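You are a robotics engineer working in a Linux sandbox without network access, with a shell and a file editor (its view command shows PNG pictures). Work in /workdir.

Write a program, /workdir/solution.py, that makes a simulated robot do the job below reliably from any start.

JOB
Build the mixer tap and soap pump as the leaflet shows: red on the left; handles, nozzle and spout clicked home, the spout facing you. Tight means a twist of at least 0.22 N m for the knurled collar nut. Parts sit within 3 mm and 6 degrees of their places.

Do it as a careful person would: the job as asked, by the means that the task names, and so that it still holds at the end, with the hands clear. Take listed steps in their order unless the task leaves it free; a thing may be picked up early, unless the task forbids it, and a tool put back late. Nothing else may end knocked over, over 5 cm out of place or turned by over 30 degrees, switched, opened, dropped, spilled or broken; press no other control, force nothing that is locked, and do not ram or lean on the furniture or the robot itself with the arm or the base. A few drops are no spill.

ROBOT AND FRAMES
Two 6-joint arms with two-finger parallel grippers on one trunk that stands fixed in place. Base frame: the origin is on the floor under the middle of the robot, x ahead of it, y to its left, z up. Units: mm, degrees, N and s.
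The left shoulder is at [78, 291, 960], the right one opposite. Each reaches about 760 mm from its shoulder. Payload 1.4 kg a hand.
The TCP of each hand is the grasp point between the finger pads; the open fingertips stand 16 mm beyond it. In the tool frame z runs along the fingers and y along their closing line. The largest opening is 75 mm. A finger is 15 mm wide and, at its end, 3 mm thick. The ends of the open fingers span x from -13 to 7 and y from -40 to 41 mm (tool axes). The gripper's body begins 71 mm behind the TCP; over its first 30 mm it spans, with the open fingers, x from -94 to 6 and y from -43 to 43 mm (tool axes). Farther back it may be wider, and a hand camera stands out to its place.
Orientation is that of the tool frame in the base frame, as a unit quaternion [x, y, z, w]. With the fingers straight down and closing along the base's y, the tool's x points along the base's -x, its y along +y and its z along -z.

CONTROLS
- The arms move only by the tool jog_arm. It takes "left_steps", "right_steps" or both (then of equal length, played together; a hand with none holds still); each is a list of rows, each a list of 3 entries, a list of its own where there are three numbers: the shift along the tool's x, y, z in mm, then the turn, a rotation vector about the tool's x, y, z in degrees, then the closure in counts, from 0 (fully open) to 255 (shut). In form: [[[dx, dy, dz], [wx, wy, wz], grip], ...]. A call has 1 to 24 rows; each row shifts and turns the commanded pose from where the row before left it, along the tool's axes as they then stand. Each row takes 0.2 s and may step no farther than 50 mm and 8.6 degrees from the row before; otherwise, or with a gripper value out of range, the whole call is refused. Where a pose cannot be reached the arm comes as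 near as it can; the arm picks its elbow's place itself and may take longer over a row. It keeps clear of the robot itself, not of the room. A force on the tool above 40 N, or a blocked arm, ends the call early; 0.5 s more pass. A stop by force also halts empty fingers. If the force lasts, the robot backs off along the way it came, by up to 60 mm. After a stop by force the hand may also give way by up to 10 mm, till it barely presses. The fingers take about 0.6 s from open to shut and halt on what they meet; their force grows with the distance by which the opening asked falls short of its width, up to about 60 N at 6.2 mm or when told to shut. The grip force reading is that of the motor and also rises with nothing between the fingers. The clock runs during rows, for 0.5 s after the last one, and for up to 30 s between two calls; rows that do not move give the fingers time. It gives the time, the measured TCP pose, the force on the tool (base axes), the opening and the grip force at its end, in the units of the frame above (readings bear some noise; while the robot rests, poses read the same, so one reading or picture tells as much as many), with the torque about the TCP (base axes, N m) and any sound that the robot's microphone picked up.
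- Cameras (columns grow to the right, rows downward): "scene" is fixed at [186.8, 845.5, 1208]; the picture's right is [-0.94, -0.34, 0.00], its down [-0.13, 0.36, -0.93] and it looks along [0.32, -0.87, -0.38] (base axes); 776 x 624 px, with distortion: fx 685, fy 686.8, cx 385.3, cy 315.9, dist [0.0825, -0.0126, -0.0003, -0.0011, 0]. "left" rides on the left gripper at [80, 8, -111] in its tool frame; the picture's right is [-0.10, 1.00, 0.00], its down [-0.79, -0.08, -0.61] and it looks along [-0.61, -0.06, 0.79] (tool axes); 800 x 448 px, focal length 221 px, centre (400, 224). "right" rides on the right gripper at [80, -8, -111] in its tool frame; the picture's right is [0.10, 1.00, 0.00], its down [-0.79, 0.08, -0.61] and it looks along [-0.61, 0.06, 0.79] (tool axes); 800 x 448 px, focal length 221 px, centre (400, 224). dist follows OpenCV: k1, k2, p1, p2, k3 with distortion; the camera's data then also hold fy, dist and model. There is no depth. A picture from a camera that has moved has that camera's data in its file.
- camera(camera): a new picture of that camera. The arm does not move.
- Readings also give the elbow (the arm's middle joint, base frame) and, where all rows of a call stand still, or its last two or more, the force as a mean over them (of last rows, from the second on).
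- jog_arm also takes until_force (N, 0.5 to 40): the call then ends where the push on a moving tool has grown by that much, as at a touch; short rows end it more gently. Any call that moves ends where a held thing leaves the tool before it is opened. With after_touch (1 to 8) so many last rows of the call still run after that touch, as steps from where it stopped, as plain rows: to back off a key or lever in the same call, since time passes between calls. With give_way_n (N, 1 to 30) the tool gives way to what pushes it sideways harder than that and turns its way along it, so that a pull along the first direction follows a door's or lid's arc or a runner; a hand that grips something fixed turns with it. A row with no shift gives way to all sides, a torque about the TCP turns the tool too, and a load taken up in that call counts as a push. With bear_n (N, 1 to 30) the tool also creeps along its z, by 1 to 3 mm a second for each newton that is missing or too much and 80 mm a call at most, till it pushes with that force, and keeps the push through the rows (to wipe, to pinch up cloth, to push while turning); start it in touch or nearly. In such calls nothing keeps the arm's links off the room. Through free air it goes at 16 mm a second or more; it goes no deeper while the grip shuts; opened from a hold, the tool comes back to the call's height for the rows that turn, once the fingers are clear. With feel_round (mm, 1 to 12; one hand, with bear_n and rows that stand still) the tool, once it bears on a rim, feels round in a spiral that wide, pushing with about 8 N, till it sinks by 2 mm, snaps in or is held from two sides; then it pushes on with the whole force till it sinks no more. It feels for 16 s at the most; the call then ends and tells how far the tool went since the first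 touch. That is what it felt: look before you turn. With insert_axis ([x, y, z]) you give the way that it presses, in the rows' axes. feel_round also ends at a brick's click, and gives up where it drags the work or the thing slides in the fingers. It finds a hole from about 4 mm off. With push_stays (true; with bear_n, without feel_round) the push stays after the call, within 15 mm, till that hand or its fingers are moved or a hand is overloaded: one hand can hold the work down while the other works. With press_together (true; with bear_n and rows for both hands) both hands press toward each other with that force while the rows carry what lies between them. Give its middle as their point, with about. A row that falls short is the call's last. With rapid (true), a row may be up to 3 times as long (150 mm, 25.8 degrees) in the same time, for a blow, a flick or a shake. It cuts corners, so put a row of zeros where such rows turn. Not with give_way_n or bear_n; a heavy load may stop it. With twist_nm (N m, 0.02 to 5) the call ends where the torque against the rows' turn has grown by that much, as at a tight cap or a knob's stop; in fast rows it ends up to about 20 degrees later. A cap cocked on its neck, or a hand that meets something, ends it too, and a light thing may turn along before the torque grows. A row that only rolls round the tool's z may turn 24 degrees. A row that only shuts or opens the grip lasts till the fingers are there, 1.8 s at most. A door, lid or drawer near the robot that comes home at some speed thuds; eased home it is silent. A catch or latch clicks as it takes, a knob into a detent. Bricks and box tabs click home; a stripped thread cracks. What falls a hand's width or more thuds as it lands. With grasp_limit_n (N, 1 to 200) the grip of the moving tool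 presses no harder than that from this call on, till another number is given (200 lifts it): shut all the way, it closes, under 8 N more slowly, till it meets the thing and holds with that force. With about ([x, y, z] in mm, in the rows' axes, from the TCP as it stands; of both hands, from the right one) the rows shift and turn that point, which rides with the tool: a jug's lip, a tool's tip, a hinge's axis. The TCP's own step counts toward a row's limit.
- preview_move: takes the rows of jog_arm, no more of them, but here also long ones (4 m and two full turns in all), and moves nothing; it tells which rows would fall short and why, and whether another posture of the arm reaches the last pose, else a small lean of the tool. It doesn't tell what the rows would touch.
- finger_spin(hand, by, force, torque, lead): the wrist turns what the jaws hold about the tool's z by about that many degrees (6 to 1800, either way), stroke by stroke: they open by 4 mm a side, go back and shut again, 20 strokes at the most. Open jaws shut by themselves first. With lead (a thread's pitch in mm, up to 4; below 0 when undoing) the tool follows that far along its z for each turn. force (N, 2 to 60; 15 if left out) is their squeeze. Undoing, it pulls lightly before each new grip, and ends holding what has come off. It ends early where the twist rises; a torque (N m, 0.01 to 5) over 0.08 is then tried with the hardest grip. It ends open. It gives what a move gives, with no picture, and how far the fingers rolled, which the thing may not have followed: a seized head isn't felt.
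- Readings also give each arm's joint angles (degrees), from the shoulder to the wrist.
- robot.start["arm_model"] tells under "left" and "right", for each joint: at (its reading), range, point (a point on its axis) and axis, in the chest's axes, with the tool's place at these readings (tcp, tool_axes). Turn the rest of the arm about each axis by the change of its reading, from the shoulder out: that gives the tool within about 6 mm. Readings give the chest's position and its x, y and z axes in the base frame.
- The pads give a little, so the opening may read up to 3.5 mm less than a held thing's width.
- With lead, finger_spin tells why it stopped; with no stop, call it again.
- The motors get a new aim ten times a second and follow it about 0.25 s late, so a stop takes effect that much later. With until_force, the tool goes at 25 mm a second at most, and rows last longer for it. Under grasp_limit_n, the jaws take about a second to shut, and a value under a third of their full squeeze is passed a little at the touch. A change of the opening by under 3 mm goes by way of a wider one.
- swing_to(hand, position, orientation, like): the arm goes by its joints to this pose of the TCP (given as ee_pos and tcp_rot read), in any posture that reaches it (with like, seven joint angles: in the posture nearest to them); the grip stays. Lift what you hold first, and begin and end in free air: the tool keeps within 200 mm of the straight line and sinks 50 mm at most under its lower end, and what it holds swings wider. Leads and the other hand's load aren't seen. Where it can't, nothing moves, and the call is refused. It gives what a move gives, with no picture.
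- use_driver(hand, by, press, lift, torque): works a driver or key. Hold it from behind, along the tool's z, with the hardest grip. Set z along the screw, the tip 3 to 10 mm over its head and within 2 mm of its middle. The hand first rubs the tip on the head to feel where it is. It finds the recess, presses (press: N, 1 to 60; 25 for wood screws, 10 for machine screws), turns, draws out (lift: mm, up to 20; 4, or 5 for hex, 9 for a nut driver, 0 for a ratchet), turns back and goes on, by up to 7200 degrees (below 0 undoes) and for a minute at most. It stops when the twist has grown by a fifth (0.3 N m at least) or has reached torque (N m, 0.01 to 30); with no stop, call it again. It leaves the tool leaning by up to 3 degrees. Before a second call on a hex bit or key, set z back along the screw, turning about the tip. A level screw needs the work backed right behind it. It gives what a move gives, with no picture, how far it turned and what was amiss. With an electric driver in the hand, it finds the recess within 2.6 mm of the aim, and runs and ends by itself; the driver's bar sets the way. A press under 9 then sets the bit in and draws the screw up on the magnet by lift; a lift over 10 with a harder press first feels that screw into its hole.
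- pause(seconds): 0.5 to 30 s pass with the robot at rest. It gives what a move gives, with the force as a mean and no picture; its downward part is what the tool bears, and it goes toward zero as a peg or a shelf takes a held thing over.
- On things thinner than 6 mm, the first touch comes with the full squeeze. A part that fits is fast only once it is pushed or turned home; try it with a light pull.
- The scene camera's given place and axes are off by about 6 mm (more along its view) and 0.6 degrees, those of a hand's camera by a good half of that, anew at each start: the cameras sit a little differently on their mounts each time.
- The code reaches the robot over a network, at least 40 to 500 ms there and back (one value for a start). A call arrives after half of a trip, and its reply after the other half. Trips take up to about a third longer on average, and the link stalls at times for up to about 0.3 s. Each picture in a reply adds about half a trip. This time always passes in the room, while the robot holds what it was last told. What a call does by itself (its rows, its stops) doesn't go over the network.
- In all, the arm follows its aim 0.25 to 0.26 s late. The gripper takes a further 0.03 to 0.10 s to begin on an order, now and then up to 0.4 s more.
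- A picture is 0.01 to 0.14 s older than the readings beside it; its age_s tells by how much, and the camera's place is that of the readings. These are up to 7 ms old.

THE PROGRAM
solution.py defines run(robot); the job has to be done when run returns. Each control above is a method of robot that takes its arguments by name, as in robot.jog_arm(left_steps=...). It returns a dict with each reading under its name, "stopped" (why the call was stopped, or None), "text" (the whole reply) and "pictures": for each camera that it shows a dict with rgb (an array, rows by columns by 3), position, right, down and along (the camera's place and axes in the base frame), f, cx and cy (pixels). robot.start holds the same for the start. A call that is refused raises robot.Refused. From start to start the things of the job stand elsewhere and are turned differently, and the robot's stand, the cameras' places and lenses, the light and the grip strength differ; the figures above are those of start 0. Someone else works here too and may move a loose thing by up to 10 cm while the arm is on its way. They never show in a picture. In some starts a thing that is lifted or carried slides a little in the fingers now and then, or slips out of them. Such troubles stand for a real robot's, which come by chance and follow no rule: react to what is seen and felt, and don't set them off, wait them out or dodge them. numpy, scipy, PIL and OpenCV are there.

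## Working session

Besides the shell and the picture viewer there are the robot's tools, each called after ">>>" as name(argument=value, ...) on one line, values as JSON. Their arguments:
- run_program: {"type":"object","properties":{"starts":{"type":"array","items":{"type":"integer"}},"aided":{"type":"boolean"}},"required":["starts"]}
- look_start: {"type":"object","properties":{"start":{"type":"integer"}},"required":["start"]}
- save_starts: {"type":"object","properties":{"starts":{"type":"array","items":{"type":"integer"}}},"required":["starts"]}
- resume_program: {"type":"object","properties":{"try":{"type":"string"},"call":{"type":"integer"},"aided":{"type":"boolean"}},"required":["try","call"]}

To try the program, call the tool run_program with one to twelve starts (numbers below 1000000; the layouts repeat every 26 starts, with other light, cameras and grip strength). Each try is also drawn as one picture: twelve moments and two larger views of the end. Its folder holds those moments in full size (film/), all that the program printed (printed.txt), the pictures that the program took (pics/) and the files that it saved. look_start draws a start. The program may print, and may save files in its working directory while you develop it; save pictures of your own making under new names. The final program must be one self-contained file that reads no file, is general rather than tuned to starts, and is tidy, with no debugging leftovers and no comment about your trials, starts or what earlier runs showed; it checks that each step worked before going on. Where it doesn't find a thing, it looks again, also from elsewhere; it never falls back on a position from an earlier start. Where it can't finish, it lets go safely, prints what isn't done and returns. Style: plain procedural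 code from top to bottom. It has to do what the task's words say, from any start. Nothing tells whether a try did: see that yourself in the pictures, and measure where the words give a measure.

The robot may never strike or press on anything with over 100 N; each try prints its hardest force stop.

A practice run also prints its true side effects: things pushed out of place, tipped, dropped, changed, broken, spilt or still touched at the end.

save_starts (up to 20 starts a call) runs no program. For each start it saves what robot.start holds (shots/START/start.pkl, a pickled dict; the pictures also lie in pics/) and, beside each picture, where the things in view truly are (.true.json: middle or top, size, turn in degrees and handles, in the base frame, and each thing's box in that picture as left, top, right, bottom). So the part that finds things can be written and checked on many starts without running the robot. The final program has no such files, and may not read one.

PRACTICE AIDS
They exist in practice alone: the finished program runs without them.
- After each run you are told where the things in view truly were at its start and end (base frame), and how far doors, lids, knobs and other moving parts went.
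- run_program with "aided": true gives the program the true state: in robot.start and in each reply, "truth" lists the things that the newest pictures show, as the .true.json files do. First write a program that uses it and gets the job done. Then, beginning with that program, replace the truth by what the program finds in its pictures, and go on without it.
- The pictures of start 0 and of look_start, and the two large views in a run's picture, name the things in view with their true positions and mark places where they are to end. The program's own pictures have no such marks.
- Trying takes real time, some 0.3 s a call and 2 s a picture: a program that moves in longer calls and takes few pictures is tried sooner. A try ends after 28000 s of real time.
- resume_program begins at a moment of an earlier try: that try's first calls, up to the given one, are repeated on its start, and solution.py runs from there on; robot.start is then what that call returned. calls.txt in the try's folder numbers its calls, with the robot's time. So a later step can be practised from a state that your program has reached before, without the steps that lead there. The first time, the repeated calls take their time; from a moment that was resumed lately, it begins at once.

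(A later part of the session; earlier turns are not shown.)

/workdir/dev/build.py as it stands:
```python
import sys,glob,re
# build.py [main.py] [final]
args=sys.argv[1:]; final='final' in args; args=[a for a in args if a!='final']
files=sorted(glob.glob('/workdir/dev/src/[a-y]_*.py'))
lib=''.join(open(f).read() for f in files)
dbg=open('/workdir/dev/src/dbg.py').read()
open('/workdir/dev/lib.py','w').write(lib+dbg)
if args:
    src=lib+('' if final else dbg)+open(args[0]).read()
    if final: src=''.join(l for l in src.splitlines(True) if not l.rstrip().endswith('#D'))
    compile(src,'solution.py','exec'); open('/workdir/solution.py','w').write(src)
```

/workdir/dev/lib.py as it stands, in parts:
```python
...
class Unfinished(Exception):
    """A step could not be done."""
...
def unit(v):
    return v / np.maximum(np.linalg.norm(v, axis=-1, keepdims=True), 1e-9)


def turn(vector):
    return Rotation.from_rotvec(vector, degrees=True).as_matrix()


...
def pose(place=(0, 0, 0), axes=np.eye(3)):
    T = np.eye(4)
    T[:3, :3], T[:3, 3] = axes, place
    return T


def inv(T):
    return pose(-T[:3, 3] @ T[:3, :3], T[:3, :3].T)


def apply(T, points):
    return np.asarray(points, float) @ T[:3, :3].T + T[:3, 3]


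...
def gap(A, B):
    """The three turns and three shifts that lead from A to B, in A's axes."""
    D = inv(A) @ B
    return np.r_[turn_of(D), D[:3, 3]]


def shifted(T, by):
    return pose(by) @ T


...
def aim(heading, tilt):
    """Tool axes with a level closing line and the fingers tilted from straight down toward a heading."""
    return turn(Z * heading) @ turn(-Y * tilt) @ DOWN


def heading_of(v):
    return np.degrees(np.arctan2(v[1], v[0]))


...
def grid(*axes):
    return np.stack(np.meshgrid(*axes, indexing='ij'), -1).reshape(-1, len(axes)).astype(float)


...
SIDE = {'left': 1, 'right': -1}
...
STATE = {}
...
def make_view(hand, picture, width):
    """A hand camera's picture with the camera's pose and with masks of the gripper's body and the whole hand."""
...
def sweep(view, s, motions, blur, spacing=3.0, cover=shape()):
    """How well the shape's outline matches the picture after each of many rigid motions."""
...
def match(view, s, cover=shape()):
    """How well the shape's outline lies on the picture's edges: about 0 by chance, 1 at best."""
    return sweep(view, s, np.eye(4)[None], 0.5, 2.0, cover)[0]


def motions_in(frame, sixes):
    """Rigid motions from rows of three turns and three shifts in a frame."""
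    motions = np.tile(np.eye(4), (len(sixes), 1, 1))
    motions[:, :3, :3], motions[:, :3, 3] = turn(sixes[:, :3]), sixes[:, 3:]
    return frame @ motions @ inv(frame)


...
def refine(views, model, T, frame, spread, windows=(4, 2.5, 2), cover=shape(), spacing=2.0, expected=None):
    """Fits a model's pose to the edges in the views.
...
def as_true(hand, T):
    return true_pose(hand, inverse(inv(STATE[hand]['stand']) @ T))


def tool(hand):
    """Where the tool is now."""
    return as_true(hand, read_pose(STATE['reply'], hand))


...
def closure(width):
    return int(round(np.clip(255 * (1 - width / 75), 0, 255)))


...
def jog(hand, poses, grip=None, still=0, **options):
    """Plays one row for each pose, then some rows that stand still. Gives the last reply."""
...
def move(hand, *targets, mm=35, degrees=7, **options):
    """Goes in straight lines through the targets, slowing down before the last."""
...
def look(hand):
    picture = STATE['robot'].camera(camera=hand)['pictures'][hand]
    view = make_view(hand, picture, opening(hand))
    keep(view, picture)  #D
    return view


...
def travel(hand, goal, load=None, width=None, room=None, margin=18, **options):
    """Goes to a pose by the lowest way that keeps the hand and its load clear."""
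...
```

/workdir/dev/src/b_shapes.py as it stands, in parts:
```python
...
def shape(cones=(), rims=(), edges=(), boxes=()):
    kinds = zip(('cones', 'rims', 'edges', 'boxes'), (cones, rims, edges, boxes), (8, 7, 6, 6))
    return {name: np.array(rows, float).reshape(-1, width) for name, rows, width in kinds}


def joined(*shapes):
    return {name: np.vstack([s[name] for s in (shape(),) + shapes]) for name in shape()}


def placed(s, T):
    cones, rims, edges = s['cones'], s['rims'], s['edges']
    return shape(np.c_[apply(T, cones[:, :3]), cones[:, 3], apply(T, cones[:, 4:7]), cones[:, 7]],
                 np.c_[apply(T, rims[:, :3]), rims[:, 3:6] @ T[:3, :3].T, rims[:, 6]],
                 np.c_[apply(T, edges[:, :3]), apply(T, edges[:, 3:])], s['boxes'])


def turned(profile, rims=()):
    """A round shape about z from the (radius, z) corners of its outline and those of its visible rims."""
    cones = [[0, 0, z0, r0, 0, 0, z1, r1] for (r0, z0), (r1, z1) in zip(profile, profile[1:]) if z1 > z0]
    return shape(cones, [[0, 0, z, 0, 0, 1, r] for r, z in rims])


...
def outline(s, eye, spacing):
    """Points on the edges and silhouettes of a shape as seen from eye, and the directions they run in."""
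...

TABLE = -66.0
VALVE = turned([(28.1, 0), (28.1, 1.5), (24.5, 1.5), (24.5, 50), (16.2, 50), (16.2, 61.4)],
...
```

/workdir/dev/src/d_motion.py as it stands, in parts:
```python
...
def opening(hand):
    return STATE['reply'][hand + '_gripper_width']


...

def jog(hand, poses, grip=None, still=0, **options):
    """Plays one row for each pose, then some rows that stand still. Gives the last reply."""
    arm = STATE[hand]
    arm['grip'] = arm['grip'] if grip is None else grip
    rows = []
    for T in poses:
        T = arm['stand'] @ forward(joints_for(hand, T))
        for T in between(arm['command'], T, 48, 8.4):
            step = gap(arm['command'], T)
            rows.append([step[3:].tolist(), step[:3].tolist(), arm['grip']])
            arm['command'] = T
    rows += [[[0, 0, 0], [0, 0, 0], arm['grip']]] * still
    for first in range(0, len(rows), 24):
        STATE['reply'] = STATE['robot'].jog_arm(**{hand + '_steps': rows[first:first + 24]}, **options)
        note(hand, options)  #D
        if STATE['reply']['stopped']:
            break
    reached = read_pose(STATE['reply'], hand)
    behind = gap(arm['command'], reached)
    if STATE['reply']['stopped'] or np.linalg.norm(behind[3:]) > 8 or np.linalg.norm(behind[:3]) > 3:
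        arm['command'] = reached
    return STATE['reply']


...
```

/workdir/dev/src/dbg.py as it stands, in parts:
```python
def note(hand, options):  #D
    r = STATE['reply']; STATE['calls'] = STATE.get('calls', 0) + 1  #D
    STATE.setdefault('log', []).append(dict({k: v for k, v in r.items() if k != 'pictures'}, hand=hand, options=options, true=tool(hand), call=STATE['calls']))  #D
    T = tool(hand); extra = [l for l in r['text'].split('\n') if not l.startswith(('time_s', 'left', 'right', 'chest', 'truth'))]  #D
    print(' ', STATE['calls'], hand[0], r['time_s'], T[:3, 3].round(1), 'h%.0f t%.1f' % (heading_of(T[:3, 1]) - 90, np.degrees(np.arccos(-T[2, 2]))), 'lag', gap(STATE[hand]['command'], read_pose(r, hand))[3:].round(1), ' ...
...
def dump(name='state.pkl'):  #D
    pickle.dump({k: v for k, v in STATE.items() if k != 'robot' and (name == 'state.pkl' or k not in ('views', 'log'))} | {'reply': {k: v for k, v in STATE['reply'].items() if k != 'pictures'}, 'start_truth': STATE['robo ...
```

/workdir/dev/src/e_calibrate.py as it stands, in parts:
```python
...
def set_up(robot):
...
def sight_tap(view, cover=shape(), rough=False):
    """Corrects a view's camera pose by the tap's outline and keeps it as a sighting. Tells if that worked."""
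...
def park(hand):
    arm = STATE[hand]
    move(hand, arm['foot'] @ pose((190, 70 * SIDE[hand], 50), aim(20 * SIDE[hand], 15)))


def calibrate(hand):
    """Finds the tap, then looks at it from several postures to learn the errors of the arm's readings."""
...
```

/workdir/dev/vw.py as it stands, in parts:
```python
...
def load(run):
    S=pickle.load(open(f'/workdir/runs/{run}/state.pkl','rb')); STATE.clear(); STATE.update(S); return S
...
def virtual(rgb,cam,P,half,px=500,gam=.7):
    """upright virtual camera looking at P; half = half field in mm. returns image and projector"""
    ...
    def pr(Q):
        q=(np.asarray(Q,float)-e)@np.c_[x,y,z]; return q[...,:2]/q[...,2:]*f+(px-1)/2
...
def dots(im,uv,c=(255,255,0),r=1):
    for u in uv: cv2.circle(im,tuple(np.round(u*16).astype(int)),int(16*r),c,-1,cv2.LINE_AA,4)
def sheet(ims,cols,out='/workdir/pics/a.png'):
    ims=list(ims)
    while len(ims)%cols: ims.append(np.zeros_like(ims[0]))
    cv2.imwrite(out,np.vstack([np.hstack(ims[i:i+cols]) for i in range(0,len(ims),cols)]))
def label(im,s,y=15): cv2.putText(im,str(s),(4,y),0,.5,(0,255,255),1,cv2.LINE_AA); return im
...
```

View /workdir/pics/a.png

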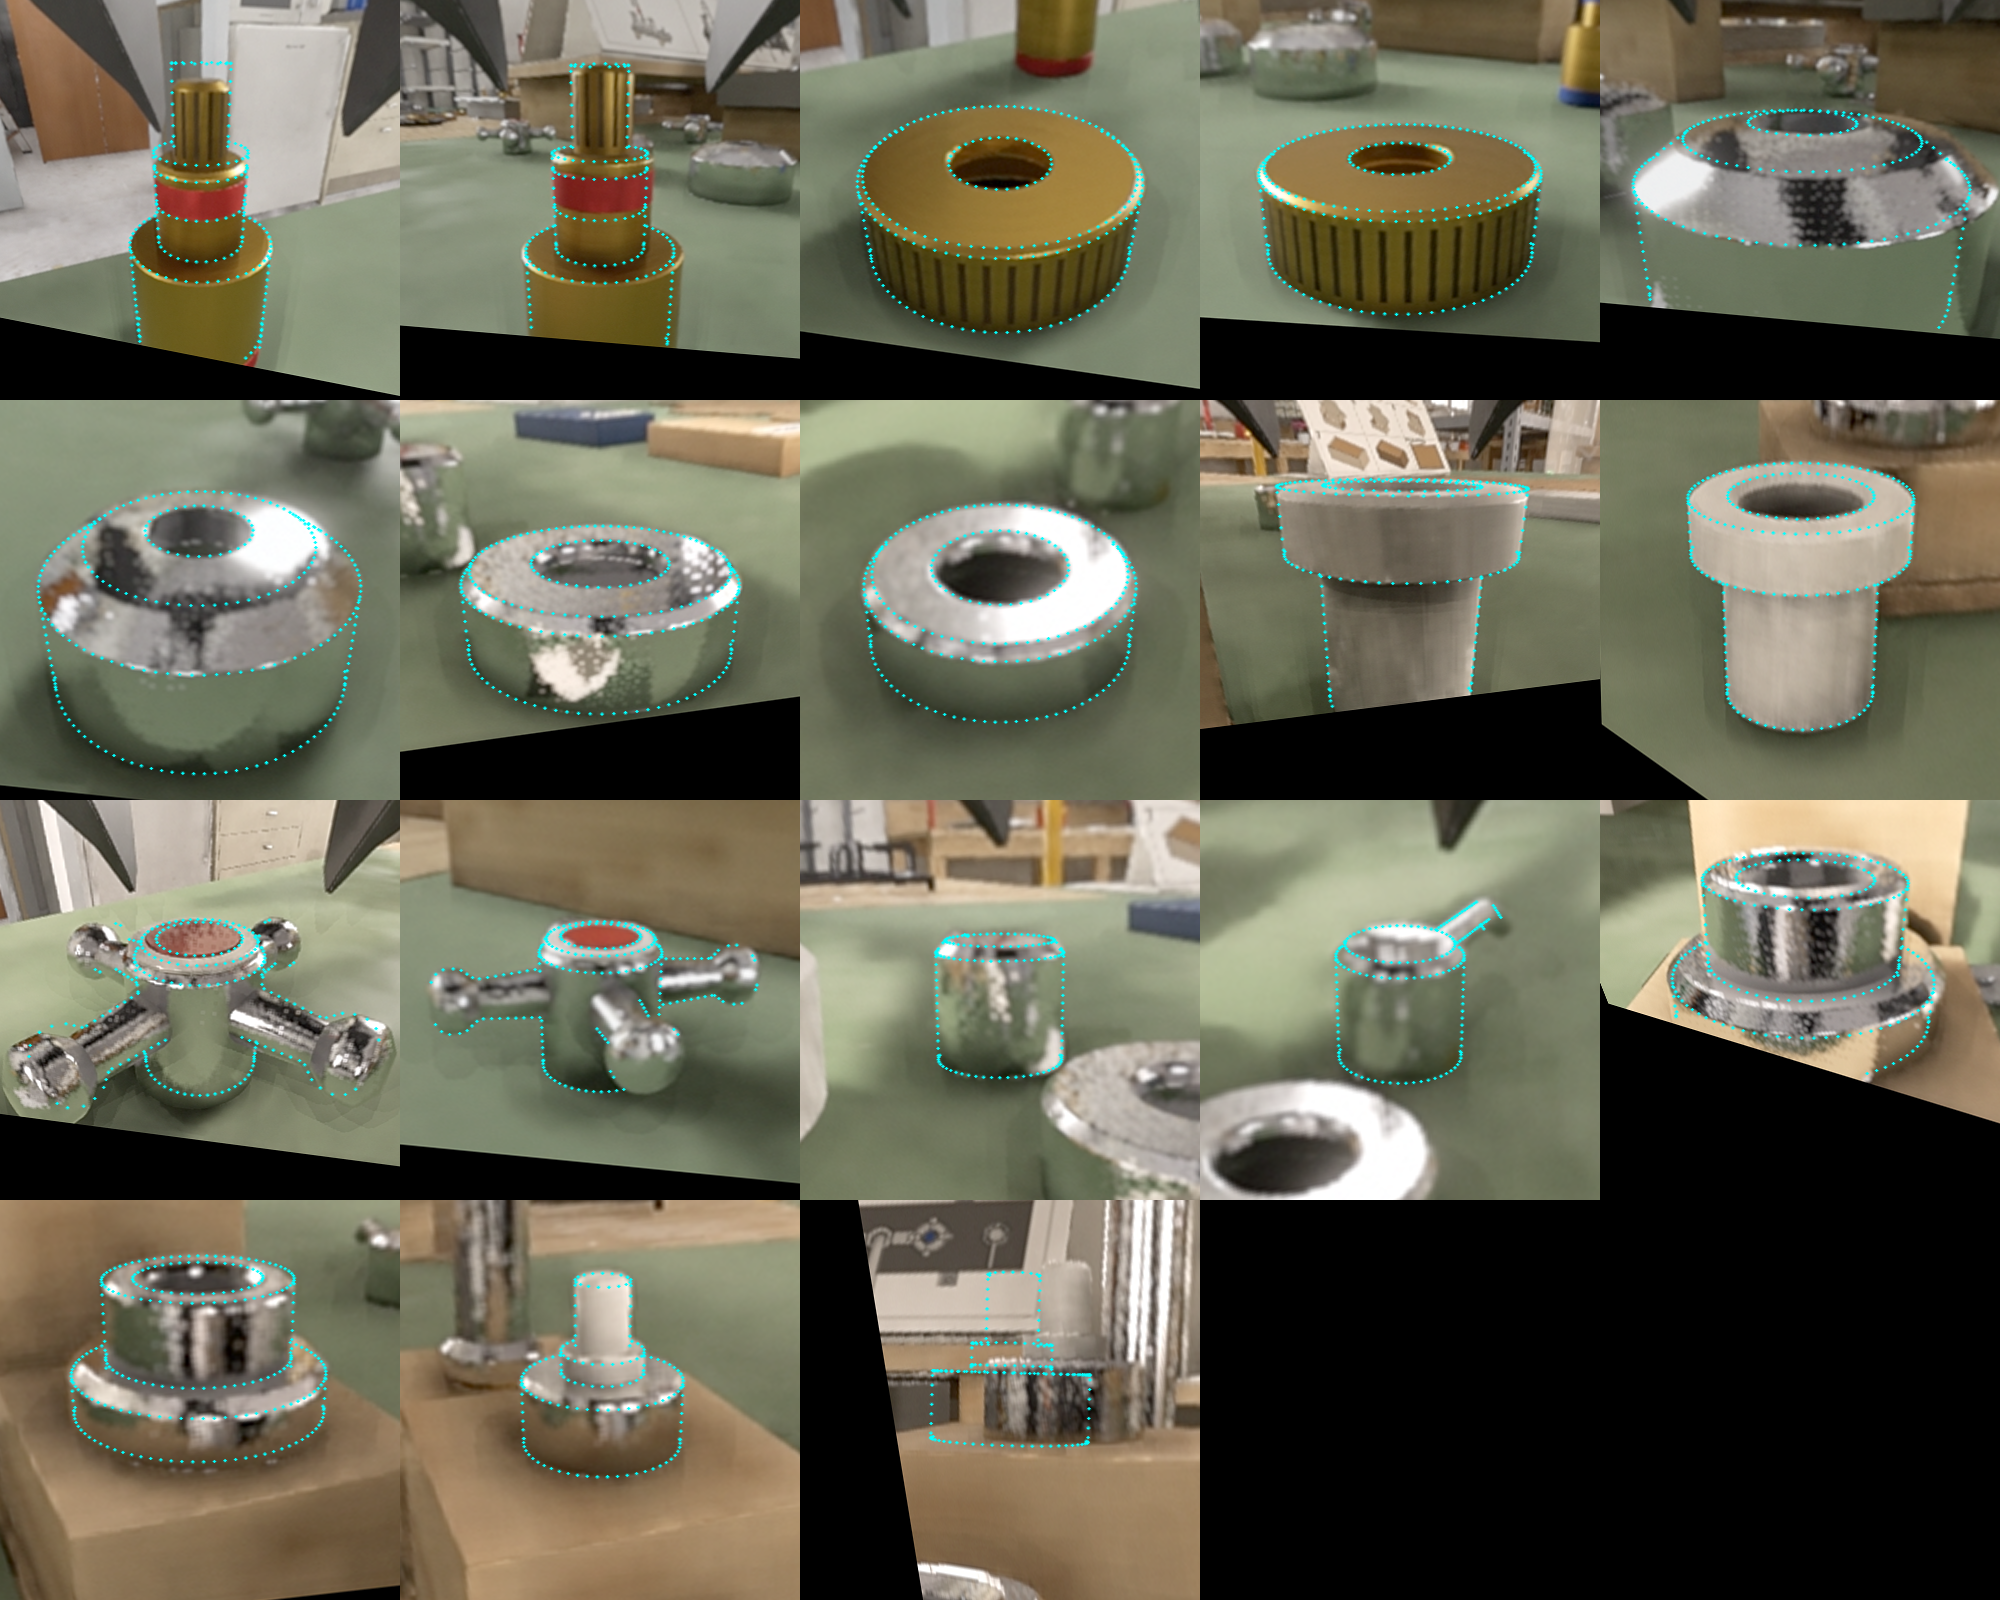

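```bash
cd /workdir/dev; sed -i 's/^TABLE = -66.0/TABLE = -65.0/' src/b_shapes.py; sed -i "s/^\(\s*\)print(\(.*\)#D$/\1say(\2#D/" src/[c-f]_*.py src/dbg.py; cat >> src/dbg.py <<'E'
def say(*a, **k):  #D
    if 'robot' in STATE and hasattr(STATE['robot'], 'jog_arm'):  #D
        with open('log.txt', 'a') as f: print(*a, **k, file=f)  #D
    else: print(*a, **k)  #D
def resume(robot, path):  #D
    STATE.clear(); STATE.update(pickle.load(open(path, 'rb'))); STATE.update(robot=robot, views=[], log=[])  #D
def mark(name):  #D
    dump('mark_%s.pkl' % name); say('MARK', name, STATE.get('calls'))  #D
E
cat > src/b_tparts.py <<'E'


# ---------------------------------------------------------------- the parts

def rod(points, radii):
    return shape([np.r_[a, ra, b, rb] for a, ra, b, rb in zip(points, radii, points[1:], radii[1:])])


CARTRIDGE = turned([(11.9, 0), (11.9, 23), (7.2, 23), (7.2, 38), (4.2, 38), (4.2, 51)],
                   [(11.9, 0), (11.9, 4), (11.9, 23), (7.2, 23), (7.2, 30), (7.2, 35.5), (7.2, 37.7), (4.0, 51)])
NUT = turned([(21.2, 0), (21.2, 13.3), (20.3, 14.2)], [(21.2, 0.3), (21.2, 13.3), (20.3, 14.2), (7.8, 14.2)])
SHROUD = turned([(24.4, 0), (24.4, 18.1), (17.3, 23.5), (8, 25.2)], [(24.4, 0), (24.4, 18.1), (17.3, 23.5), (8, 25.2)])
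RING = turned([(21.1, 0), (21.1, 11.2), (19.7, 13.1)], [(21.1, 0), (21.1, 11.2), (19.7, 13.1), (10.6, 13.1)])
BUSH = turned([(12.2, 0), (12.2, 26), (17, 26), (17, 35)], [(12.2, 0.7), (17, 26), (17, 35), (11.1, 35)])
SPOKE = rod([[x, 0, 16.8] for x in (11.8, 24.1, 27, 30.8, 32.7)], [4.7, 3.8, 6.1, 6.1, 3.3])
HANDLE = joined(turned([(11.8, 0), (11.8, 24.5), (10.4, 27.1)], [(11.8, 0), (11.8, 24.5), (10.4, 27.1), (7.7, 27.5)]),
                *[placed(SPOKE, pose(axes=turn(Z * angle))) for angle in (0, 90, 180, 270)])
NOZZLE = joined(turned([(12.5, 0), (12.5, 21.7), (10.7, 24.1)], [(12.5, 0), (12.5, 21.7), (10.7, 24.1)]),
                rod([[12.5, 0, 18.4], [47, 0, 18.4], [53, 0, 12.6]], [3, 3, 3]))
FLANGE = turned([(11, 0), (11, 22.8), (19.9, 22.8), (19.9, 29.4), (14.5, 29.4), (14.5, 44)],
                [(19.9, 22.8), (19.9, 29.4), (14.5, 31.6), (14.5, 44), (9.8, 44)])
PUMP = turned([(8, 0), (8, 52.6), (12.6, 52.6), (12.6, 63.4), (6.4, 63.4), (6.4, 67.9), (4.2, 67.9), (4.2, 79)],
              [(12.6, 52.6), (12.6, 63.4), (6.4, 64.5), (6.4, 67.9), (4.2, 79)])

# For each kind of part: its shape, the width at which it is gripped and the height of the fingers' lowest corner.
KINDS = {
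    'cartridge': dict(shape=CARTRIDGE, width=14.4, corner=26.5),
    'nut': dict(shape=NUT, width=42.4, corner=3),
    'shroud': dict(shape=SHROUD, width=48.8, corner=5),
    'ring': dict(shape=RING, width=42.2, corner=3),
    'bush': dict(shape=BUSH, width=34, corner=27.5),
    'handle': dict(shape=HANDLE, width=65.4, corner=7),
    'nozzle': dict(shape=NOZZLE, width=25, corner=7),
    'flange': dict(shape=FLANGE, width=29, corner=33.5),
    'pump': dict(shape=PUMP, width=25.2, corner=55),
}
E
cat > src/g_handle.py <<'E'


# ---------------------------------------------------------------- picking and placing

PAD = np.array([0.0, 0, 8])


def commanded(hand):
    return as_true(hand, STATE[hand]['command'])


def grip_pose(part, heading, tilt, T=None):
    """The tool's pose for gripping an upright part."""
    T, axes = part['pose'] if T is None else T, aim(heading, tilt)
    height = part['corner'] + (axes @ (PAD - [6, 0, 16]))[2]
    return pose(apply(T, Z * height) - axes @ PAD, axes)


def surface_points(s):
    return np.vstack([outline(s, eye, 6.0)[0] for eye in (X * 900, Y * 900)])


def locate(view, part, span=8.0, cover=shape()):
    """Fits the pose of a standing part near where it is thought to be. Gives the pose and how well it matches."""
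    T, steps = part['pose'], np.arange(-span, span + 0.1, 1.0)
    frame = pose(T[:3, 3])
    yaws = np.arange(-12, 13, 3) if part['kind'] in ('handle', 'nozzle') else [0]
    motions = motions_in(frame, grid([0], [0], yaws, steps, steps, [-2, 0, 2]))
    start = motions[np.argmax(sweep(view, placed(part['shape'], T), motions, 1.0, 1.5, cover))] @ T
    T = refine([view], part['shape'], start, frame, [0.4, 0.4, 20 if len(yaws) > 1 else 0.01, 20, 20, 1.5],
               (3, 2.5, 2, 2), cover, 1.0, expected=T)[0]
    return T, match(view, placed(part['shape'], T), cover)


def in_hand(view, part):
    """Fits the pose of the held part in the tool's frame. Gives the pose and how well it matches."""
    view = dict(tones=view['tones'], camera=STATE[view['hand']]['mount'], mask=view['body'])
    held = part['held']
    frame = pose(PAD, np.c_[np.cross(Y, held[:3, 2]), Y, held[:3, 2]])
    T = refine([view], part['shape'], held, frame, [0.7, 2.5, 3 if part['kind'] in ('handle', 'nozzle') else 0.01, 2, 0.7, 2],
               (4, 3, 2, 2), spacing=1.0)[0]
    score = match(view, placed(part['shape'], T))
    say('   in hand', gap(frame, T @ inv(held) @ frame), round(score, 2))  #D
    return T, score


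def pick(hand, part, heading, tilt):
    wide = min(75, part['width'] + 20)
    travel(hand, shifted(grip_pose(part, heading, tilt), Z * 45), grip=closure(wide), still=2)
    for lift in (12, 0, 0):
        view = look(hand)
        T, score = locate(view, part)
        say('   locate', gap(part['pose'], T), round(score, 2))  #D
        part['pose'] = T
        goal = shifted(grip_pose(part, heading, tilt), Z * lift)
        if lift == 0 and np.linalg.norm(gap(goal, tool(hand))[3:]) < 1:
            break
        move(hand, goal @ inv(tool(hand)) @ commanded(hand), mm=15, still=2)
    jog(hand, [], grip=255, still=3)
    part['held'] = inv(tool(hand)) @ part['pose']
    part['held'][1, 3] = 0


def line_up(hand, part, goal, rounds=5, tolerance=0.5):
    """Steers the held part to a pose by what the hand's camera sees of it and of the tap."""
    for _ in range(rounds):
        view = look(hand)
        part['held'] = in_hand(view, part)[0]
        sight_tap(view, placed(part['shape'], tool(hand) @ part['held']))
        now = view['camera'] @ inv(STATE[hand]['mount']) @ part['held']
        miss = gap(goal, now)
        say('   miss', miss)  #D
        if np.hypot(*miss[3:5]) < tolerance and np.hypot(*miss[:2]) < 1:
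            break
        move(hand, goal @ inv(now) @ commanded(hand), still=2)
    return now
E
cat > x2.py <<'E'


O = np.array([540, 15, 795.])
def from_truth(truth):
    for k, t in truth.items():
        kind = k[0].split()[-1]
        c = np.array(t['centre']) - O; c[2] = t['foot_top_z'][0] - O[2]; yaw = t['yaw'] - 90
        if kind == 'nozzle': c = c - turn(Z * yaw) @ X * 21.5
        if kind in KINDS:
            name = k[0].split()[0] + ' ' + kind if kind in ('cartridge', 'handle') else kind
            while name in STATE['loose']: name += '2'
            STATE['loose'][name] = dict(KINDS[kind], kind=kind, pose=pose(c, turn(Z * yaw)))
    STATE['loose']['rack'] = dict(shape=shape(boxes=[[-200, -320, TABLE, -140, -260, -34], [-130, -320, TABLE, -70, -260, -4], [-60, -320, TABLE, 0, -260, -20]]), pose=np.eye(4))
    STATE['loose']['spout'] = dict(shape=rod([[-30, -290, -60], [-30, -290, 120], [12, -325, 150], [55, -361, 120], [55, -361, 80]], [12, 20, 20, 20, 12]), pose=np.eye(4))


def put(hand, name, xy, z, depth, heading, tilt, ph, offset=(0, 0)):
    part = STATE['loose'][name]; STATE['tag'] = name
    pick(hand, part, ph, tilt)
    del STATE['loose'][name]
    move(hand, shifted(commanded(hand), Z * (70 if name == 'pump' else 35)), mm=12, still=2)
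    part['held'] = in_hand(look(hand), part)[0]
    yaw = heading_of(part['pose'][:3, 0]) + heading - ph
    goal = pose((xy[0] + offset[0], xy[1] + offset[1], z + 4), turn(Z * yaw))
    travel(hand, shifted(goal, Z * 12) @ inv(part['held']), load=apply(part['held'], surface_points(part['shape'])), still=2)
    line_up(hand, part, shifted(goal, Z * 6), 1)
    now = line_up(hand, part, goal)
    z0 = tool(hand)[2, 3] - now[2, 3]
    mark(name.replace(' ', '_'))
    for i in range(depth // 4):
        r = move(hand, shifted(commanded(hand), -Z * 4), mm=2, still=3)
        say('      base z', round(tool(hand)[2, 3] - z0, 1))
        if r['stopped'] or r[hand + '_mean force'][2] > 15: break
    look(hand)
    return part, goal


def let_go(hand, part):
    jog(hand, [], grip=closure(min(75, part['width'] + 14)), still=3)
    move(hand, shifted(tool(hand), Z * 30), mm=12, still=2); look(hand)


def run(robot):
    set_up(robot)
    truth = {}
    def collect(r):
        for t in r.get('truth', []):
            if 'centre' in t: truth[t['name'], tuple(t['centre'])] = t
    collect(robot.start)
    try:
        for h in SIDE: park(h)
        for h in SIDE:
            calibrate(h); collect(STATE['reply']); park(h)
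        from_truth(truth); mark('calibrated')
        let_go('right', put('right', 'flange', (0, -170), 0, 44, 16, 35, 0)[0])
        let_go('right', put('right', 'bush', (0, 0), 62.2, 44, 33, 35, -20)[0])
        move('right', shifted(tool('right'), [-60, -60, 60])); park('right')
        let_go('left', put('left', 'red cartridge', (0, 75), 62, 48, -24, 35, 10)[0])
        look('left')
    finally:
        dump()
E
python3 build.py x2.py
```

```text
(no output)
```

>>> run_program(starts=[0], aided=true)

```text
start 0: the simulator could not run this start; take another
```

```bash
cd /workdir; ls runs; ls runs/008* 2>/dev/null; tail -5 runs/008*/log.txt 2>/dev/null | cut -c1-250; free -m; df -h /workdir | tail -1
```

```text
002_start1
004_start0
005_start0
005_start3
005_start9
006_start1
006_start25
006_start9
007_start0
007_start9
008_start0
log.txt
mark_calibrated.pkl
mark_flange.pkl
pics
printed.txt
solution.py
   miss [ -7.46   5.98   0.14  -6.15  13.84 -32.14]
  96 r 168.0 [-141.9   78.7  246.2] h33 t42.1 lag [2.2 0.7 2.8] F [0.47, 0.97, -0.51] M [-0.06, 0.01, 0.01] w 31.8 60.0   
   in hand [     6.71    -49.88      4.2  -16663.23  -2565.41  -4599.33] -0.16
   tap right [ 0.35  0.44 -0.05 -0.69  1.79  0.62] 0.62
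   miss [    20.94     39.98     25.56 -68918.85 138002.33 -62261.64]
               total        used        free      shared  buff/cache   available
Mem:            3984         256        3823          13          56        3728
Swap:              0           0           0
/dev/vda        252G  2.8G   79G   4% /
```

```bash
cd /workdir; sed -n '/MARK calibrated/,$p' runs/008_start0/log.txt | cut -c1-210; cat runs/008_start0/printed.txt | tail -5; ls runs/008_start0/pics | tail -8
```

```text
MARK calibrated 36
   travel [-174.59 -290.     38.05] height -100 23.0 [240.6  39.5]
  37 r 69.4 [-174.8 -290.1   38.1] h-0 t34.7 lag [ 0.2 -0.1 -0.2] F [-0.08, -0.56, 0.32] M [-0.02, 0.01, -0.04] w 49.0 0.1   
   locate [-0.34  0.34 -0.   -4.58  0.73 -4.15] 0.56
  39 r 71.5 [-169.2 -291.5    1.3] h0 t35.1 lag [-0.9 -0.7  0. ] F [-0.29, 0.26, 0.11] M [0.02, 0.03, -0.01] w 49.0 0.0   
   locate [-0.47 -0.49 -0.01 -0.08  0.53  1.15] 0.41
  41 r 73.0 [-170.3 -292.    -9.9] h0 t35.2 lag [-0.5 -0.7 -0.3] F [-0.35, 0.0, 0.42] M [-0.02, 0.02, -0.01] w 49.0 0.1   
   locate [-0.38 -0.27 -0.   -0.17 -1.05  0.33] 0.36
  43 r 74.4 [-169.7 -291.   -10.3] h0 t35.3 lag [ 0.  -0.6  0.2] F [-0.62, -0.16, 0.31] M [0.02, 0.02, 0.01] w 49.0 0.1   
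  44 r 76.2 [-159.  -291.3   -4.3] h0 t37.7 lag [-12.1  -1.5   1.3] F [0.92, -0.11, 2.2] M [-0.02, 0.02, -0.03] w 0.1 45.7   
  45 r 78.0 [-168.  -291.6   25.1] h0 t35.2 lag [10.6  0.3 -1. ] F [0.11, 0.16, -0.97] M [-0.03, -0.01, -0.01] w 0.1 45.7   
   in hand [-0.5   0.91 -0.01 -1.84 -3.    1.23] 0.11
   travel [   8.6  -172.7    70.67] height 100 0.9 [ 5.9 15.4]
  47 r 81.8 [   9.9 -172.2   72.5] h15 t39.1 lag [-2.2  0.  -0.6] F [-0.07, -0.32, 0.41] M [0.01, -0.05, 0.02] w 0.1 46.2   
   in hand [-2.58 -0.26  0.07  1.78 -6.5   4.43] 0.05
   tap right [ 0.03 -0.19 -0.01  0.4  -0.45  0.11] 0.63
   miss [  2.68   0.41  -0.8   -3.38 -16.77   1.2 ]
  49 r 83.7 [  21.8 -225.2   89.2] h17 t38.6 lag [-0.2 -0.1 -0.3] F [-1.03, -0.33, -0.29] M [0.01, 0.0, -0.01] w 0.1 46.5   
   in hand [  -5.46   -0.3    -5.96 -324.65 -277.5   653.79] 0.0
   tap right [ 0.08 -0.21 -0.02  1.03 -0.19 -0.33] 0.61
   miss [ 10.78  -5.29  -8.5  247.44 -63.95 -14.92]
  51 r 89.4 [  53.3 -407.1  223.8] h23 t43.9 lag [-5.9  1.9 19.5] F [-0.8, 0.0, 0.7] M [-0.04, -0.03, -0.04] w 0.1 46.4   
  52 r 92.2 [  38.8 -420.   232.8] h26 t46.1 lag [ 0.8 -0.8 -0.3] F [-1.06, 0.44, 0.13] M [-0.03, 0.01, -0.01] w 0.1 45.7   
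   in hand [    0.       0.      -0.    3588.25 -4101.09 34079.17] 0.0
   tap right [ 0.13 -0.05  0.15 -0.12  0.53  0.07] 0.5
   miss [  0.25  -0.01   0.03 291.57 148.59 126.22]
  54 r 97.8 [  40.8 -419.8  231.2] h26 t46.3 lag [ 1.1 -2.9  0.5] F [0.1, -0.2, -0.1] M [0.0, 0.0, 0.01] w 0.1 45.8   
  55 r 99.7 [  39.4 -418.3  230.6] h26 t46.1 lag [ 2.2 -1.1  0.8] F [0.84, -0.1, 0.05] M [0.02, 0.02, 0.01] w 0.1 45.4   
   in hand [    0.       0.      -0.    3588.25 -4101.09 34079.17] 0.0
   tap right [ 0.06 -0.3   0.1  -0.64  0.09 -2.78] 0.5
   miss [ -0.12  -0.25  -0.08 293.88 147.68 125.69]
  57 r 105.4 [  43.1 -416.7  232. ] h26 t46.7 lag [ 0.4 -2.  -0.2] F [-1.1, -0.1, 0.3] M [-0.01, -0.02, -0.01] w 0.1 46.0   
  58 r 107.2 [  42.6 -416.3  230.5] h26 t46.4 lag [ 1.7 -1.7  0.8] F [0.37, -0.01, -0.19] M [0.01, -0.01, 0.01] w 0.1 45.8   
   in hand [    0.       0.      -0.    3588.25 -4101.09 34079.17] 0.0
   tap right [-0.27 -0.31  0.17 -2.85 -1.13 -2.13] 0.51
   miss [ -0.32   0.58  -0.12 287.42 148.26 121.64]
  60 r 112.8 [  42.5 -413.7  230. ] h26 t46.2 lag [ 0.4 -0.9  0. ] F [-0.7, -0.4, 0.7] M [-0.01, -0.03, -0.01] w 0.1 46.0   
  61 r 114.3 [  41.3 -413.4  227. ] h26 t45.9 lag [ 3.2 -0.6  1.6] F [0.59, 0.03, 0.31] M [0.02, -0.01, -0.03] w 0.1 46.6   
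   in hand [    0.       0.      -0.    3588.25 -4101.09 34079.17] 0.0
   tap right [-0.01 -0.41  0.12 -0.97  0.1  -3.63] 0.48
   miss [ -0.34  -0.4   -0.03 291.34 144.32 123.55]
  63 r 120.0 [  42.6 -417.4  229.9] h27 t46.3 lag [ 1.7 -2.   0.9] F [-1.0, -0.1, 0.4] M [-0.01, -0.02, 0.0] w 0.1 45.9   
  64 r 121.8 [  41.7 -416.7  227.5] h26 t45.9 lag [ 3.8 -1.4  2.4] F [0.67, -0.56, -0.28] M [0.02, 0.01, 0.0] w 0.1 45.7   
MARK flange 64
  65 r 123.6 [  42.3 -417.7  224.4] h26 t45.8 lag [ 3.  -2.3  1.7] F [0.89, -0.24, 0.05] M [0.06, 0.04, 0.0] w 0.1 45.8   
      base z 124.4
  66 r 125.4 [  43.2 -417.6  221.5] h27 t46.0 lag [ 1.6 -2.4  1.4] F [0.97, -0.17, -0.12] M [0.0, 0.01, -0.01] w 0.1 45.8   
      base z 121.5
  67 r 127.2 [  43.4 -417.5  217.6] h26 t46.1 lag [ 1.4 -2.5  1.5] F [1.38, -0.49, 0.26] M [0.0, -0.01, 0.02] w 0.1 46.2   
      base z 117.7
  68 r 128.9 [  42.7 -417.7  213. ] h26 t45.9 lag [ 2.3 -2.4  1.4] F [2.37, -0.97, 0.38] M [-0.02, 0.04, -0.02] w 0.1 45.6   
      base z 113.0
  69 r 130.7 [  42.3 -418.   209.4] h26 t45.9 lag [ 2.4 -2.4  0.8] F [1.07, -0.37, 0.56] M [-0.01, 0.01, -0.03] w 0.1 46.3   
      base z 109.4
  70 r 132.7 [  42.3 -417.8  205.4] h27 t46.0 lag [ 2.3 -2.2  0.9] F [0.48, 0.06, 0.24] M [-0.01, 0.03, 0.01] w 0.1 46.3   
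      base z 105.4
  71 r 134.7 [  42.1 -417.6  201.7] h26 t45.9 lag [ 2.3 -1.9  0.6] F [1.62, -0.54, 0.3] M [0.02, -0.02, 0.0] w 0.1 46.0   
      base z 101.7
  72 r 136.7 [  42.1 -417.4  197.6] h27 t46.0 lag [ 2.3 -1.7  0.8] F [1.68, -0.72, 0.51] M [-0.01, 0.02, 0.01] w 0.1 46.2   
      base z 97.6
  73 r 138.4 [  42.6 -417.9  193. ] h27 t46.0 lag [ 2.4 -2.4  1.3] F [2.1, -0.99, 0.31] M [0.02, 0.0, -0.02] w 0.1 45.7   
      base z 93.0
  74 r 140.2 [  41.5 -418.1  188.6] h26 t46.0 lag [ 3.5 -2.2  0.9] F [1.53, -0.59, 0.39] M [0.01, 0.04, 0.02] w 0.1 46.2   
      base z 88.6
  75 r 142.0 [  42.3 -418.5  185.9] h26 t46.1 lag [ 2.1 -2.7  0.3] F [0.72, -0.02, 0.47] M [0.03, 0.0, 0.0] w 0.1 46.5   
      base z 85.9
  77 r 143.8 [  42.8 -418.6  186.3] h26 t46.1 lag [ 1.5 -3.   0.2] F [-0.18, 0.24, 0.05] M [0.0, -0.01, -0.01] w 43.5 0.1   
  78 r 145.5 [  42.4 -421.4  214.6] h26 t46.0 lag [ 2.1 -2.5 -0.3] F [-1.72, 0.59, -0.28] M [0.01, 0.0, 0.0] w 43.5 0.0   
   travel [-149.31 -359.43   24.05] height -100 4.3 [64.2 20.8]
  80 r 148.7 [-151.1 -361.1   23.4] h-20 t34.6 lag [ 1.5 -2.  -0.1] F [0.44, 0.08, 0.12] M [0.02, 0.01, 0.01] w 54.1 0.1   
   locate [-0.47 -1.05  0.    1.12  1.86 -1.55] 0.69
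  82 r 150.8 [-147.8 -361.8  -10.9] h-20 t34.8 lag [ 0.9 -2.   0.7] F [-0.64, 0.1, 0.62] M [-0.01, 0.04, -0.01] w 54.1 0.0   
   locate [-0.27 -0.17  0.    0.39  0.25  0.39] 0.66
  84 r 152.3 [-148.8 -361.6  -21. ] h-20 t35.1 lag [ 0.5 -1.7 -0.3] F [0.11, 0.1, 0.44] M [0.0, 0.01, 0.02] w 54.1 0.1   
   locate [ 0.29  0.17 -0.    0.43  0.52 -0.06] 0.6
  86 r 153.8 [-149.6 -363.   -22.7] h-20 t35.1 lag [ 1.2 -2.2 -0.1] F [0.03, 0.78, 0.84] M [-0.01, -0.01, 0.0] w 54.1 0.1   
  87 r 155.2 [-149.2 -362.5  -22.2] h-20 t35.1 lag [ 0.7 -1.7 -0.4] F [-0.07, 0.32, -0.05] M [0.02, 0.01, 0.0] w 31.8 59.8   
  88 r 156.9 [-150.2 -362.8   11.1] h-20 t35.1 lag [ 2.3 -2.2  0.5] F [0.18, 0.58, -1.16] M [0.0, 0.03, -0.01] w 31.8 59.3   
   in hand [ 1.3   0.31  0.   -0.33 -0.14  0.67] 0.53
   travel [ -5.34  -0.34 121.45] height 140 1.5 [26.9 14.4]
  90 r 162.3 [ -5.3  -3.3 120. ] h33 t36.2 lag [ 2.3 -2.3  0.3] F [0.16, -0.21, -0.13] M [-0.01, -0.02, 0.0] w 31.8 60.3   
   in hand [ 3.56  0.22 -0.    0.26  2.66  0.34] 0.59
   tap right [ 0.27  0.07  0.03 -0.36  0.17  0.53] 0.64
   miss [-3.03  2.4  -0.36  2.39  0.26  3.74]
  92 r 163.8 [-10.8   5.6 114.2] h33 t36.7 lag [ 4.2 -1.5  2.1] F [1.29, 1.29, 0.4] M [-0.01, 0.02, 0.01] w 31.8 59.4   
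   in hand [ 6.25 -1.04  0.01  5.28  8.18  3.08] 0.4
   tap right [ 0.45  0.06  0.1  -0.21  0.11  0.24] 0.61
   miss [-4.06  5.32  0.37 -6.77  0.64 -0.7 ]
  94 r 165.3 [-23.3  17.  121.2] h33 t37.7 lag [ 3.  -1.1  1.9] F [0.33, 0.62, 0.01] M [-0.02, -0.02, 0.03] w 31.8 59.7   
   in hand [10.18  2.08 -0.03 12.62 20.19 46.85] 0.03
   tap right [ 0.29  0.22  0.05  1.02 -0.21 -0.14] 0.66
   miss [ -7.46   5.98   0.14  -6.15  13.84 -32.14]
  96 r 168.0 [-141.9   78.7  246.2] h33 t42.1 lag [2.2 0.7 2.8] F [0.47, 0.97, -0.51] M [-0.06, 0.01, 0.01] w 31.8 60.0   
   in hand [     6.71    -49.88      4.2  -16663.23  -2565.41  -4599.33] -0.16
   tap right [ 0.35  0.44 -0.05 -0.69  1.79  0.62] 0.62
   miss [    20.94     39.98     25.56 -68918.85 138002.33 -62261.64]
113_right.json
113_right.png
115_right.json
115_right.png
117_right.json
117_right.png
119_right.json
119_right.png
```

```bash
cd /workdir; ls runs/008_start0/pics | grep right.png | sed -n 10,16p; ls runs/008_start0/pics | grep right.png | tail -9; cd dev; cat > v2.py <<'E'
from vw import *
import glob,json
S=pickle.load(open('/workdir/runs/008_start0/mark_flange.pkl','rb')); STATE.update(S)
F=sorted(glob.glob('/workdir/runs/008_start0/pics/*right.png'))
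ims=[]
for f in F[10:14]+F[-8:-4]:
    rgb=cv2.imread(f)[...,::-1]; c=json.load(open(f[:-3]+'json')); v=make_view('right',dict(c,rgb=rgb),50)
    T=v['camera']@inv(STATE['right']['mount']); im,pr=virtual(rgb,v['camera'],apply(T,[0,0,20]),55,450)
    dots(im,pr(apply(T,[[0,0,0],[0,0,8]])),(0,0,255),2); ims.append(label(im,f[-13:]))
sheet(ims,4)
E
python3 v2.py
```

```text
048_right.png
050_right.png
052_right.png
057_right.png
060_right.png
062_right.png
066_right.png
099_right.png
101_right.png
104_right.png
106_right.png
110_right.png
113_right.png
115_right.png
117_right.png
119_right.png
```

View /workdir/pics/a.png

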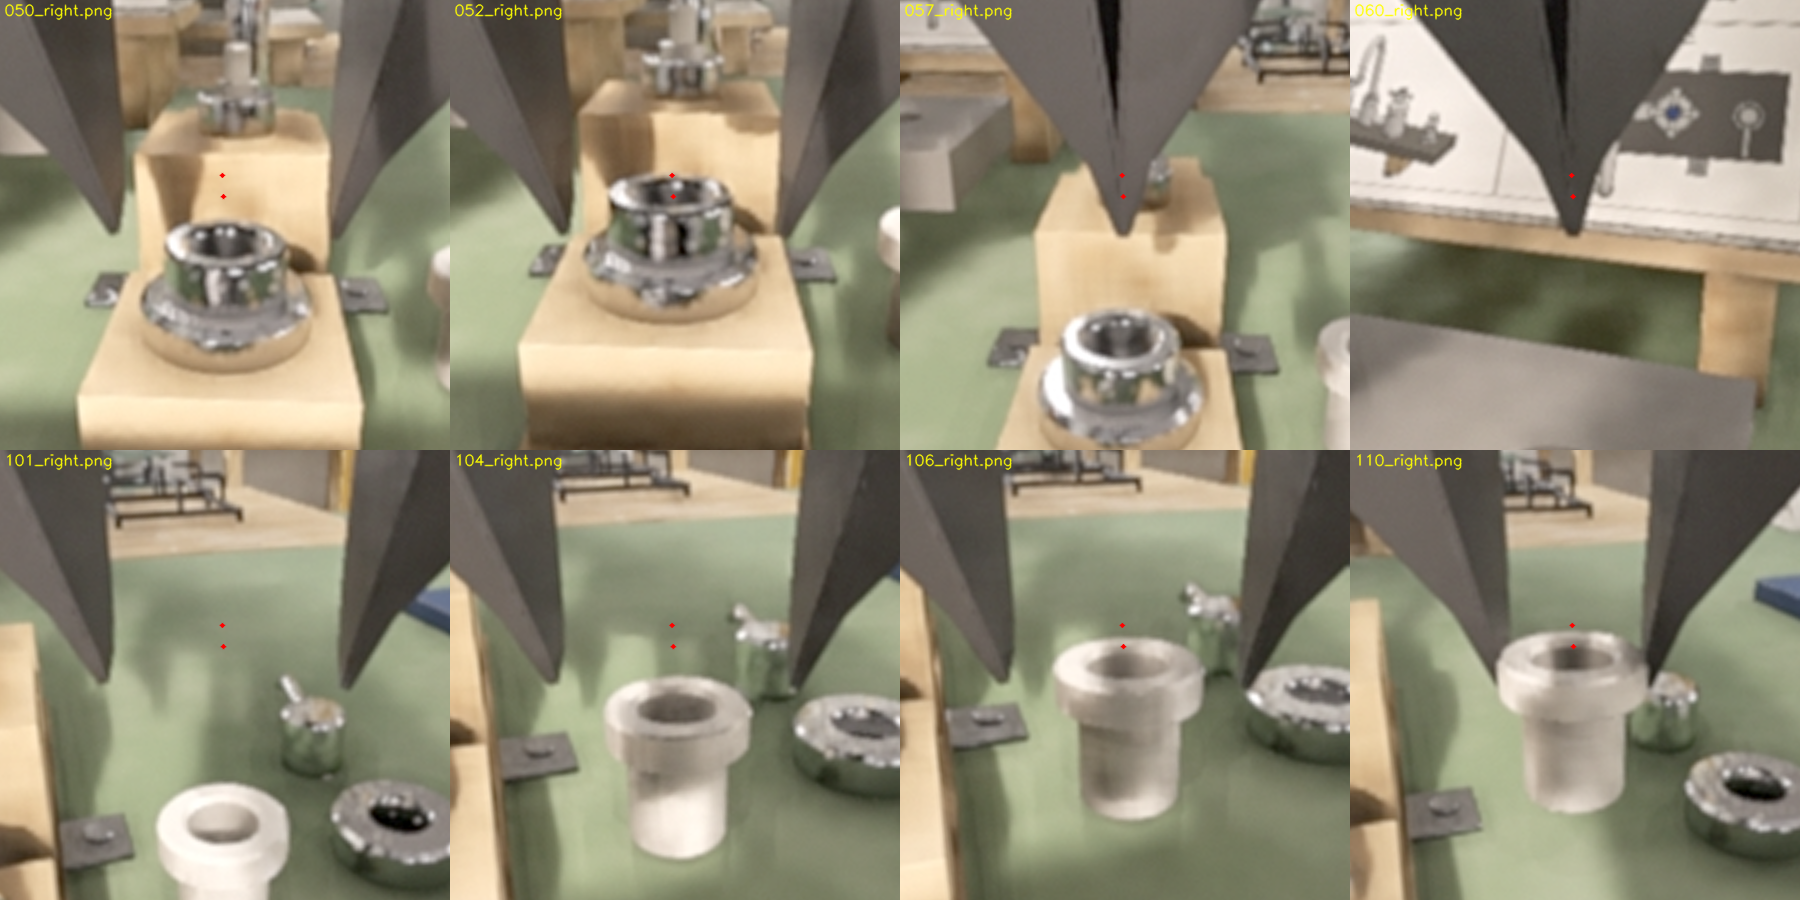

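```bash
cd /workdir/dev; python3 - <<'E'
s=open('src/g_handle.py').read()
s=s.replace("frame = pose(PAD, np.c_[np.cross(Y, held[:3, 2]), Y, held[:3, 2]])","ahead = unit(np.cross(Y, held[:3, 2]))\n    frame = pose(PAD, np.c_[ahead, Y, np.cross(ahead, Y)])")
s=s.replace("""        move(hand, goal @ inv(now) @ commanded(hand), still=2)
    return now""","""        if np.abs(miss).max() > 25:
            raise Unfinished('the part is far off')
        move(hand, goal @ inv(now) @ commanded(hand), still=2)
    return now""")
s=s.replace("""    part['held'] = inv(tool(hand)) @ part['pose']
""","""    if abs(opening(hand) + 2 - part['width']) > 3:
        raise Unfinished('no grip')
    part['held'] = inv(tool(hand)) @ part['pose']
""")
open('src/g_handle.py','w').write(s)
s=open('src/dbg.py').read()
s=s.replace("true=tool(hand),","true=tool(hand), command=STATE[hand]['command'],")
open('src/dbg.py','w').write(s)
s=open('src/d_motion.py').read()
s=s.replace("def jog(hand, poses, grip=None, still=0, **options):","def jog(hand, poses, grip=None, still=0, pressing=False, **options):")
s=s.replace("if STATE['reply']['stopped'] or np.linalg.norm(behind[3:]) > 8 or np.linalg.norm(behind[:3]) > 3:","if STATE['reply']['stopped'] or not pressing and (np.linalg.norm(behind[3:]) > 8 or np.linalg.norm(behind[:3]) > 3):")
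open('src/d_motion.py','w').write(s)
s=open('x2.py').read()
open('xlib.py','w').write(s[:s.index('def run(robot)')]+'''
def start_aided(robot):
    set_up(robot)
    truth = {}
    def collect(r):
        for t in r.get('truth', []):
            if 'centre' in t: truth[t['name'], tuple(t['centre'])] = t
    collect(robot.start)
    for h in SIDE: park(h)
    for h in SIDE:
        calibrate(h); collect(STATE['reply']); park(h)
    from_truth(truth); STATE['truth'] = truth; mark('calibrated')
''')
s=open('build.py').read()
s=s.replace("open(args[0]).read()","''.join(open(a).read() for a in args)")
open('build.py','w').write(s)
E
cat > x3.py <<'E'


def run(robot):
    try:
        start_aided(robot); h = 'right'
        part = STATE['loose']['flange']; STATE['tag'] = 'flange'
        travel(h, shifted(grip_pose(part, 0, 35), Z * 45), grip=closure(49), still=2)
        T, sc = locate(look(h), part); say('loc', gap(part['pose'], T), sc); part['pose'] = T
        for fwd, up, tilt in ((-5, 0, 35), (-2, 1, 35), (1, 1, 35), (0, 0, 12)):
            say('TEST', fwd, up, tilt)
            goal = shifted(grip_pose(part, 0, tilt), [fwd, 0, up])
            move(h, shifted(goal, Z * 25), grip=closure(45), still=2); move(h, goal, mm=10, still=2)
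            move(h, goal @ inv(tool(h)) @ commanded(h), still=2)
            v = look(h); T, sc = locate(v, part); say('loc', gap(part['pose'], T), sc)
            for lim in (7, 25, 200): jog(h, [], grip=255, still=3, grasp_limit_n=lim, pressing=True)
            look(h)
            jog(h, [], grip=closure(45), still=3); move(h, shifted(goal, Z * 25))
        say('PRESS'); STATE['tag'] = 'press'
        for head, lean in ((16, 0), (70, 0)):
            T = pose((-25, -140, 20), aim(head, 35)); travel(h, T, grip=255, still=2); look(h)
            for i in range(12):
                r = move(h, shifted(commanded(h), -Z * 4), still=3, pressing=True)
                if r['stopped'] or r[h + '_mean force'][2] > 14: break
            look(h); move(h, shifted(T, Z * 30), mm=10, still=2)
    except Unfinished as e: print(e)
    finally: dump()
E
python3 build.py xlib.py x3.py
```

```text
(no output)
```

>>> run_program(starts=[0], aided=true)

```text
start 0: the program ran to its end; ended at 147 s after 93 calls; force stops 0; side effects: none; picture: runs/009_start0/film.png
truly, at the start (base frame, mm): red tap cartridge middle [468.0, 380.0, 755.0], turned -70.0 degrees; valve shroud middle [600.0, 255.0, 742.0], turned -60.0 degrees; blue tap cartridge middle [424.0, 201.0, 755.0], turned -74.0 degrees; valve shroud middle [519.0, 246.0, 742.0], turned -111.0 degrees; spout bush middle [395.0, -346.0, 747.0], turned -61.0 degrees; spout trim ring middle [410.0, -409.0, 736.0], turned -80.0 degrees; soap pump flange middle [370.0, -275.0, 760.0], turned -90.0 degrees; soap pump middle [440.0, -275.0, 778.0], turned -90.0 degrees; knurled collar nut middle [408.0, 322.0, 737.0], turned -112.0 degrees; red cross handle middle [708.0, 268.0, 744.0], turned -38.0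 degrees; knurled collar nut middle [392.0, 103.0, 737.0], turned -87.0 degrees; blue cross handle middle [646.0, 99.0, 744.0], turned -62.0 degrees; swivel spout middle [559.0, -313.0, 842.0], turned 50.0 degrees; soap nozzle middle [489.0, -408.0, 742.0], turned 82.0 degrees
truly, at the end (base frame, mm): red tap cartridge middle [468.0, 380.0, 755.0], turned -70.0 degrees; valve shroud middle [600.0, 255.0, 742.0], turned -60.0 degrees; blue tap cartridge middle [424.0, 201.0, 755.0], turned -74.0 degrees; valve shroud middle [519.0, 246.0, 742.0], turned -111.0 degrees; spout bush middle [395.0, -346.0, 747.0], turned -61.0 degrees; spout trim ring middle [410.0, -409.0, 736.0], turned -80.0 degrees; soap pump flange middle [371.0, -276.0, 760.0], turned -90.0 degrees; soap pump middle [440.0, -275.0, 778.0], turned -90.0 degrees; knurled collar nut middle [408.0, 322.0, 737.0], turned -112.0 degrees; red cross handle middle [708.0, 268.0, 744.0], turned -38.0 degrees; knurled collar nut middle [392.0, 103.0, 737.0], turned -87.0 degrees; blue cross handle middle [646.0, 99.0, 744.0], turned -62.0 degrees; swivel spout middle [559.0, -313.0, 842.0], turned 50.0 degrees; soap nozzle middle [489.0, -408.0, 742.0], turned 82.0 degrees; leaflet middle [771.0, -10.0, 943.0], turned -90.0 degrees
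```

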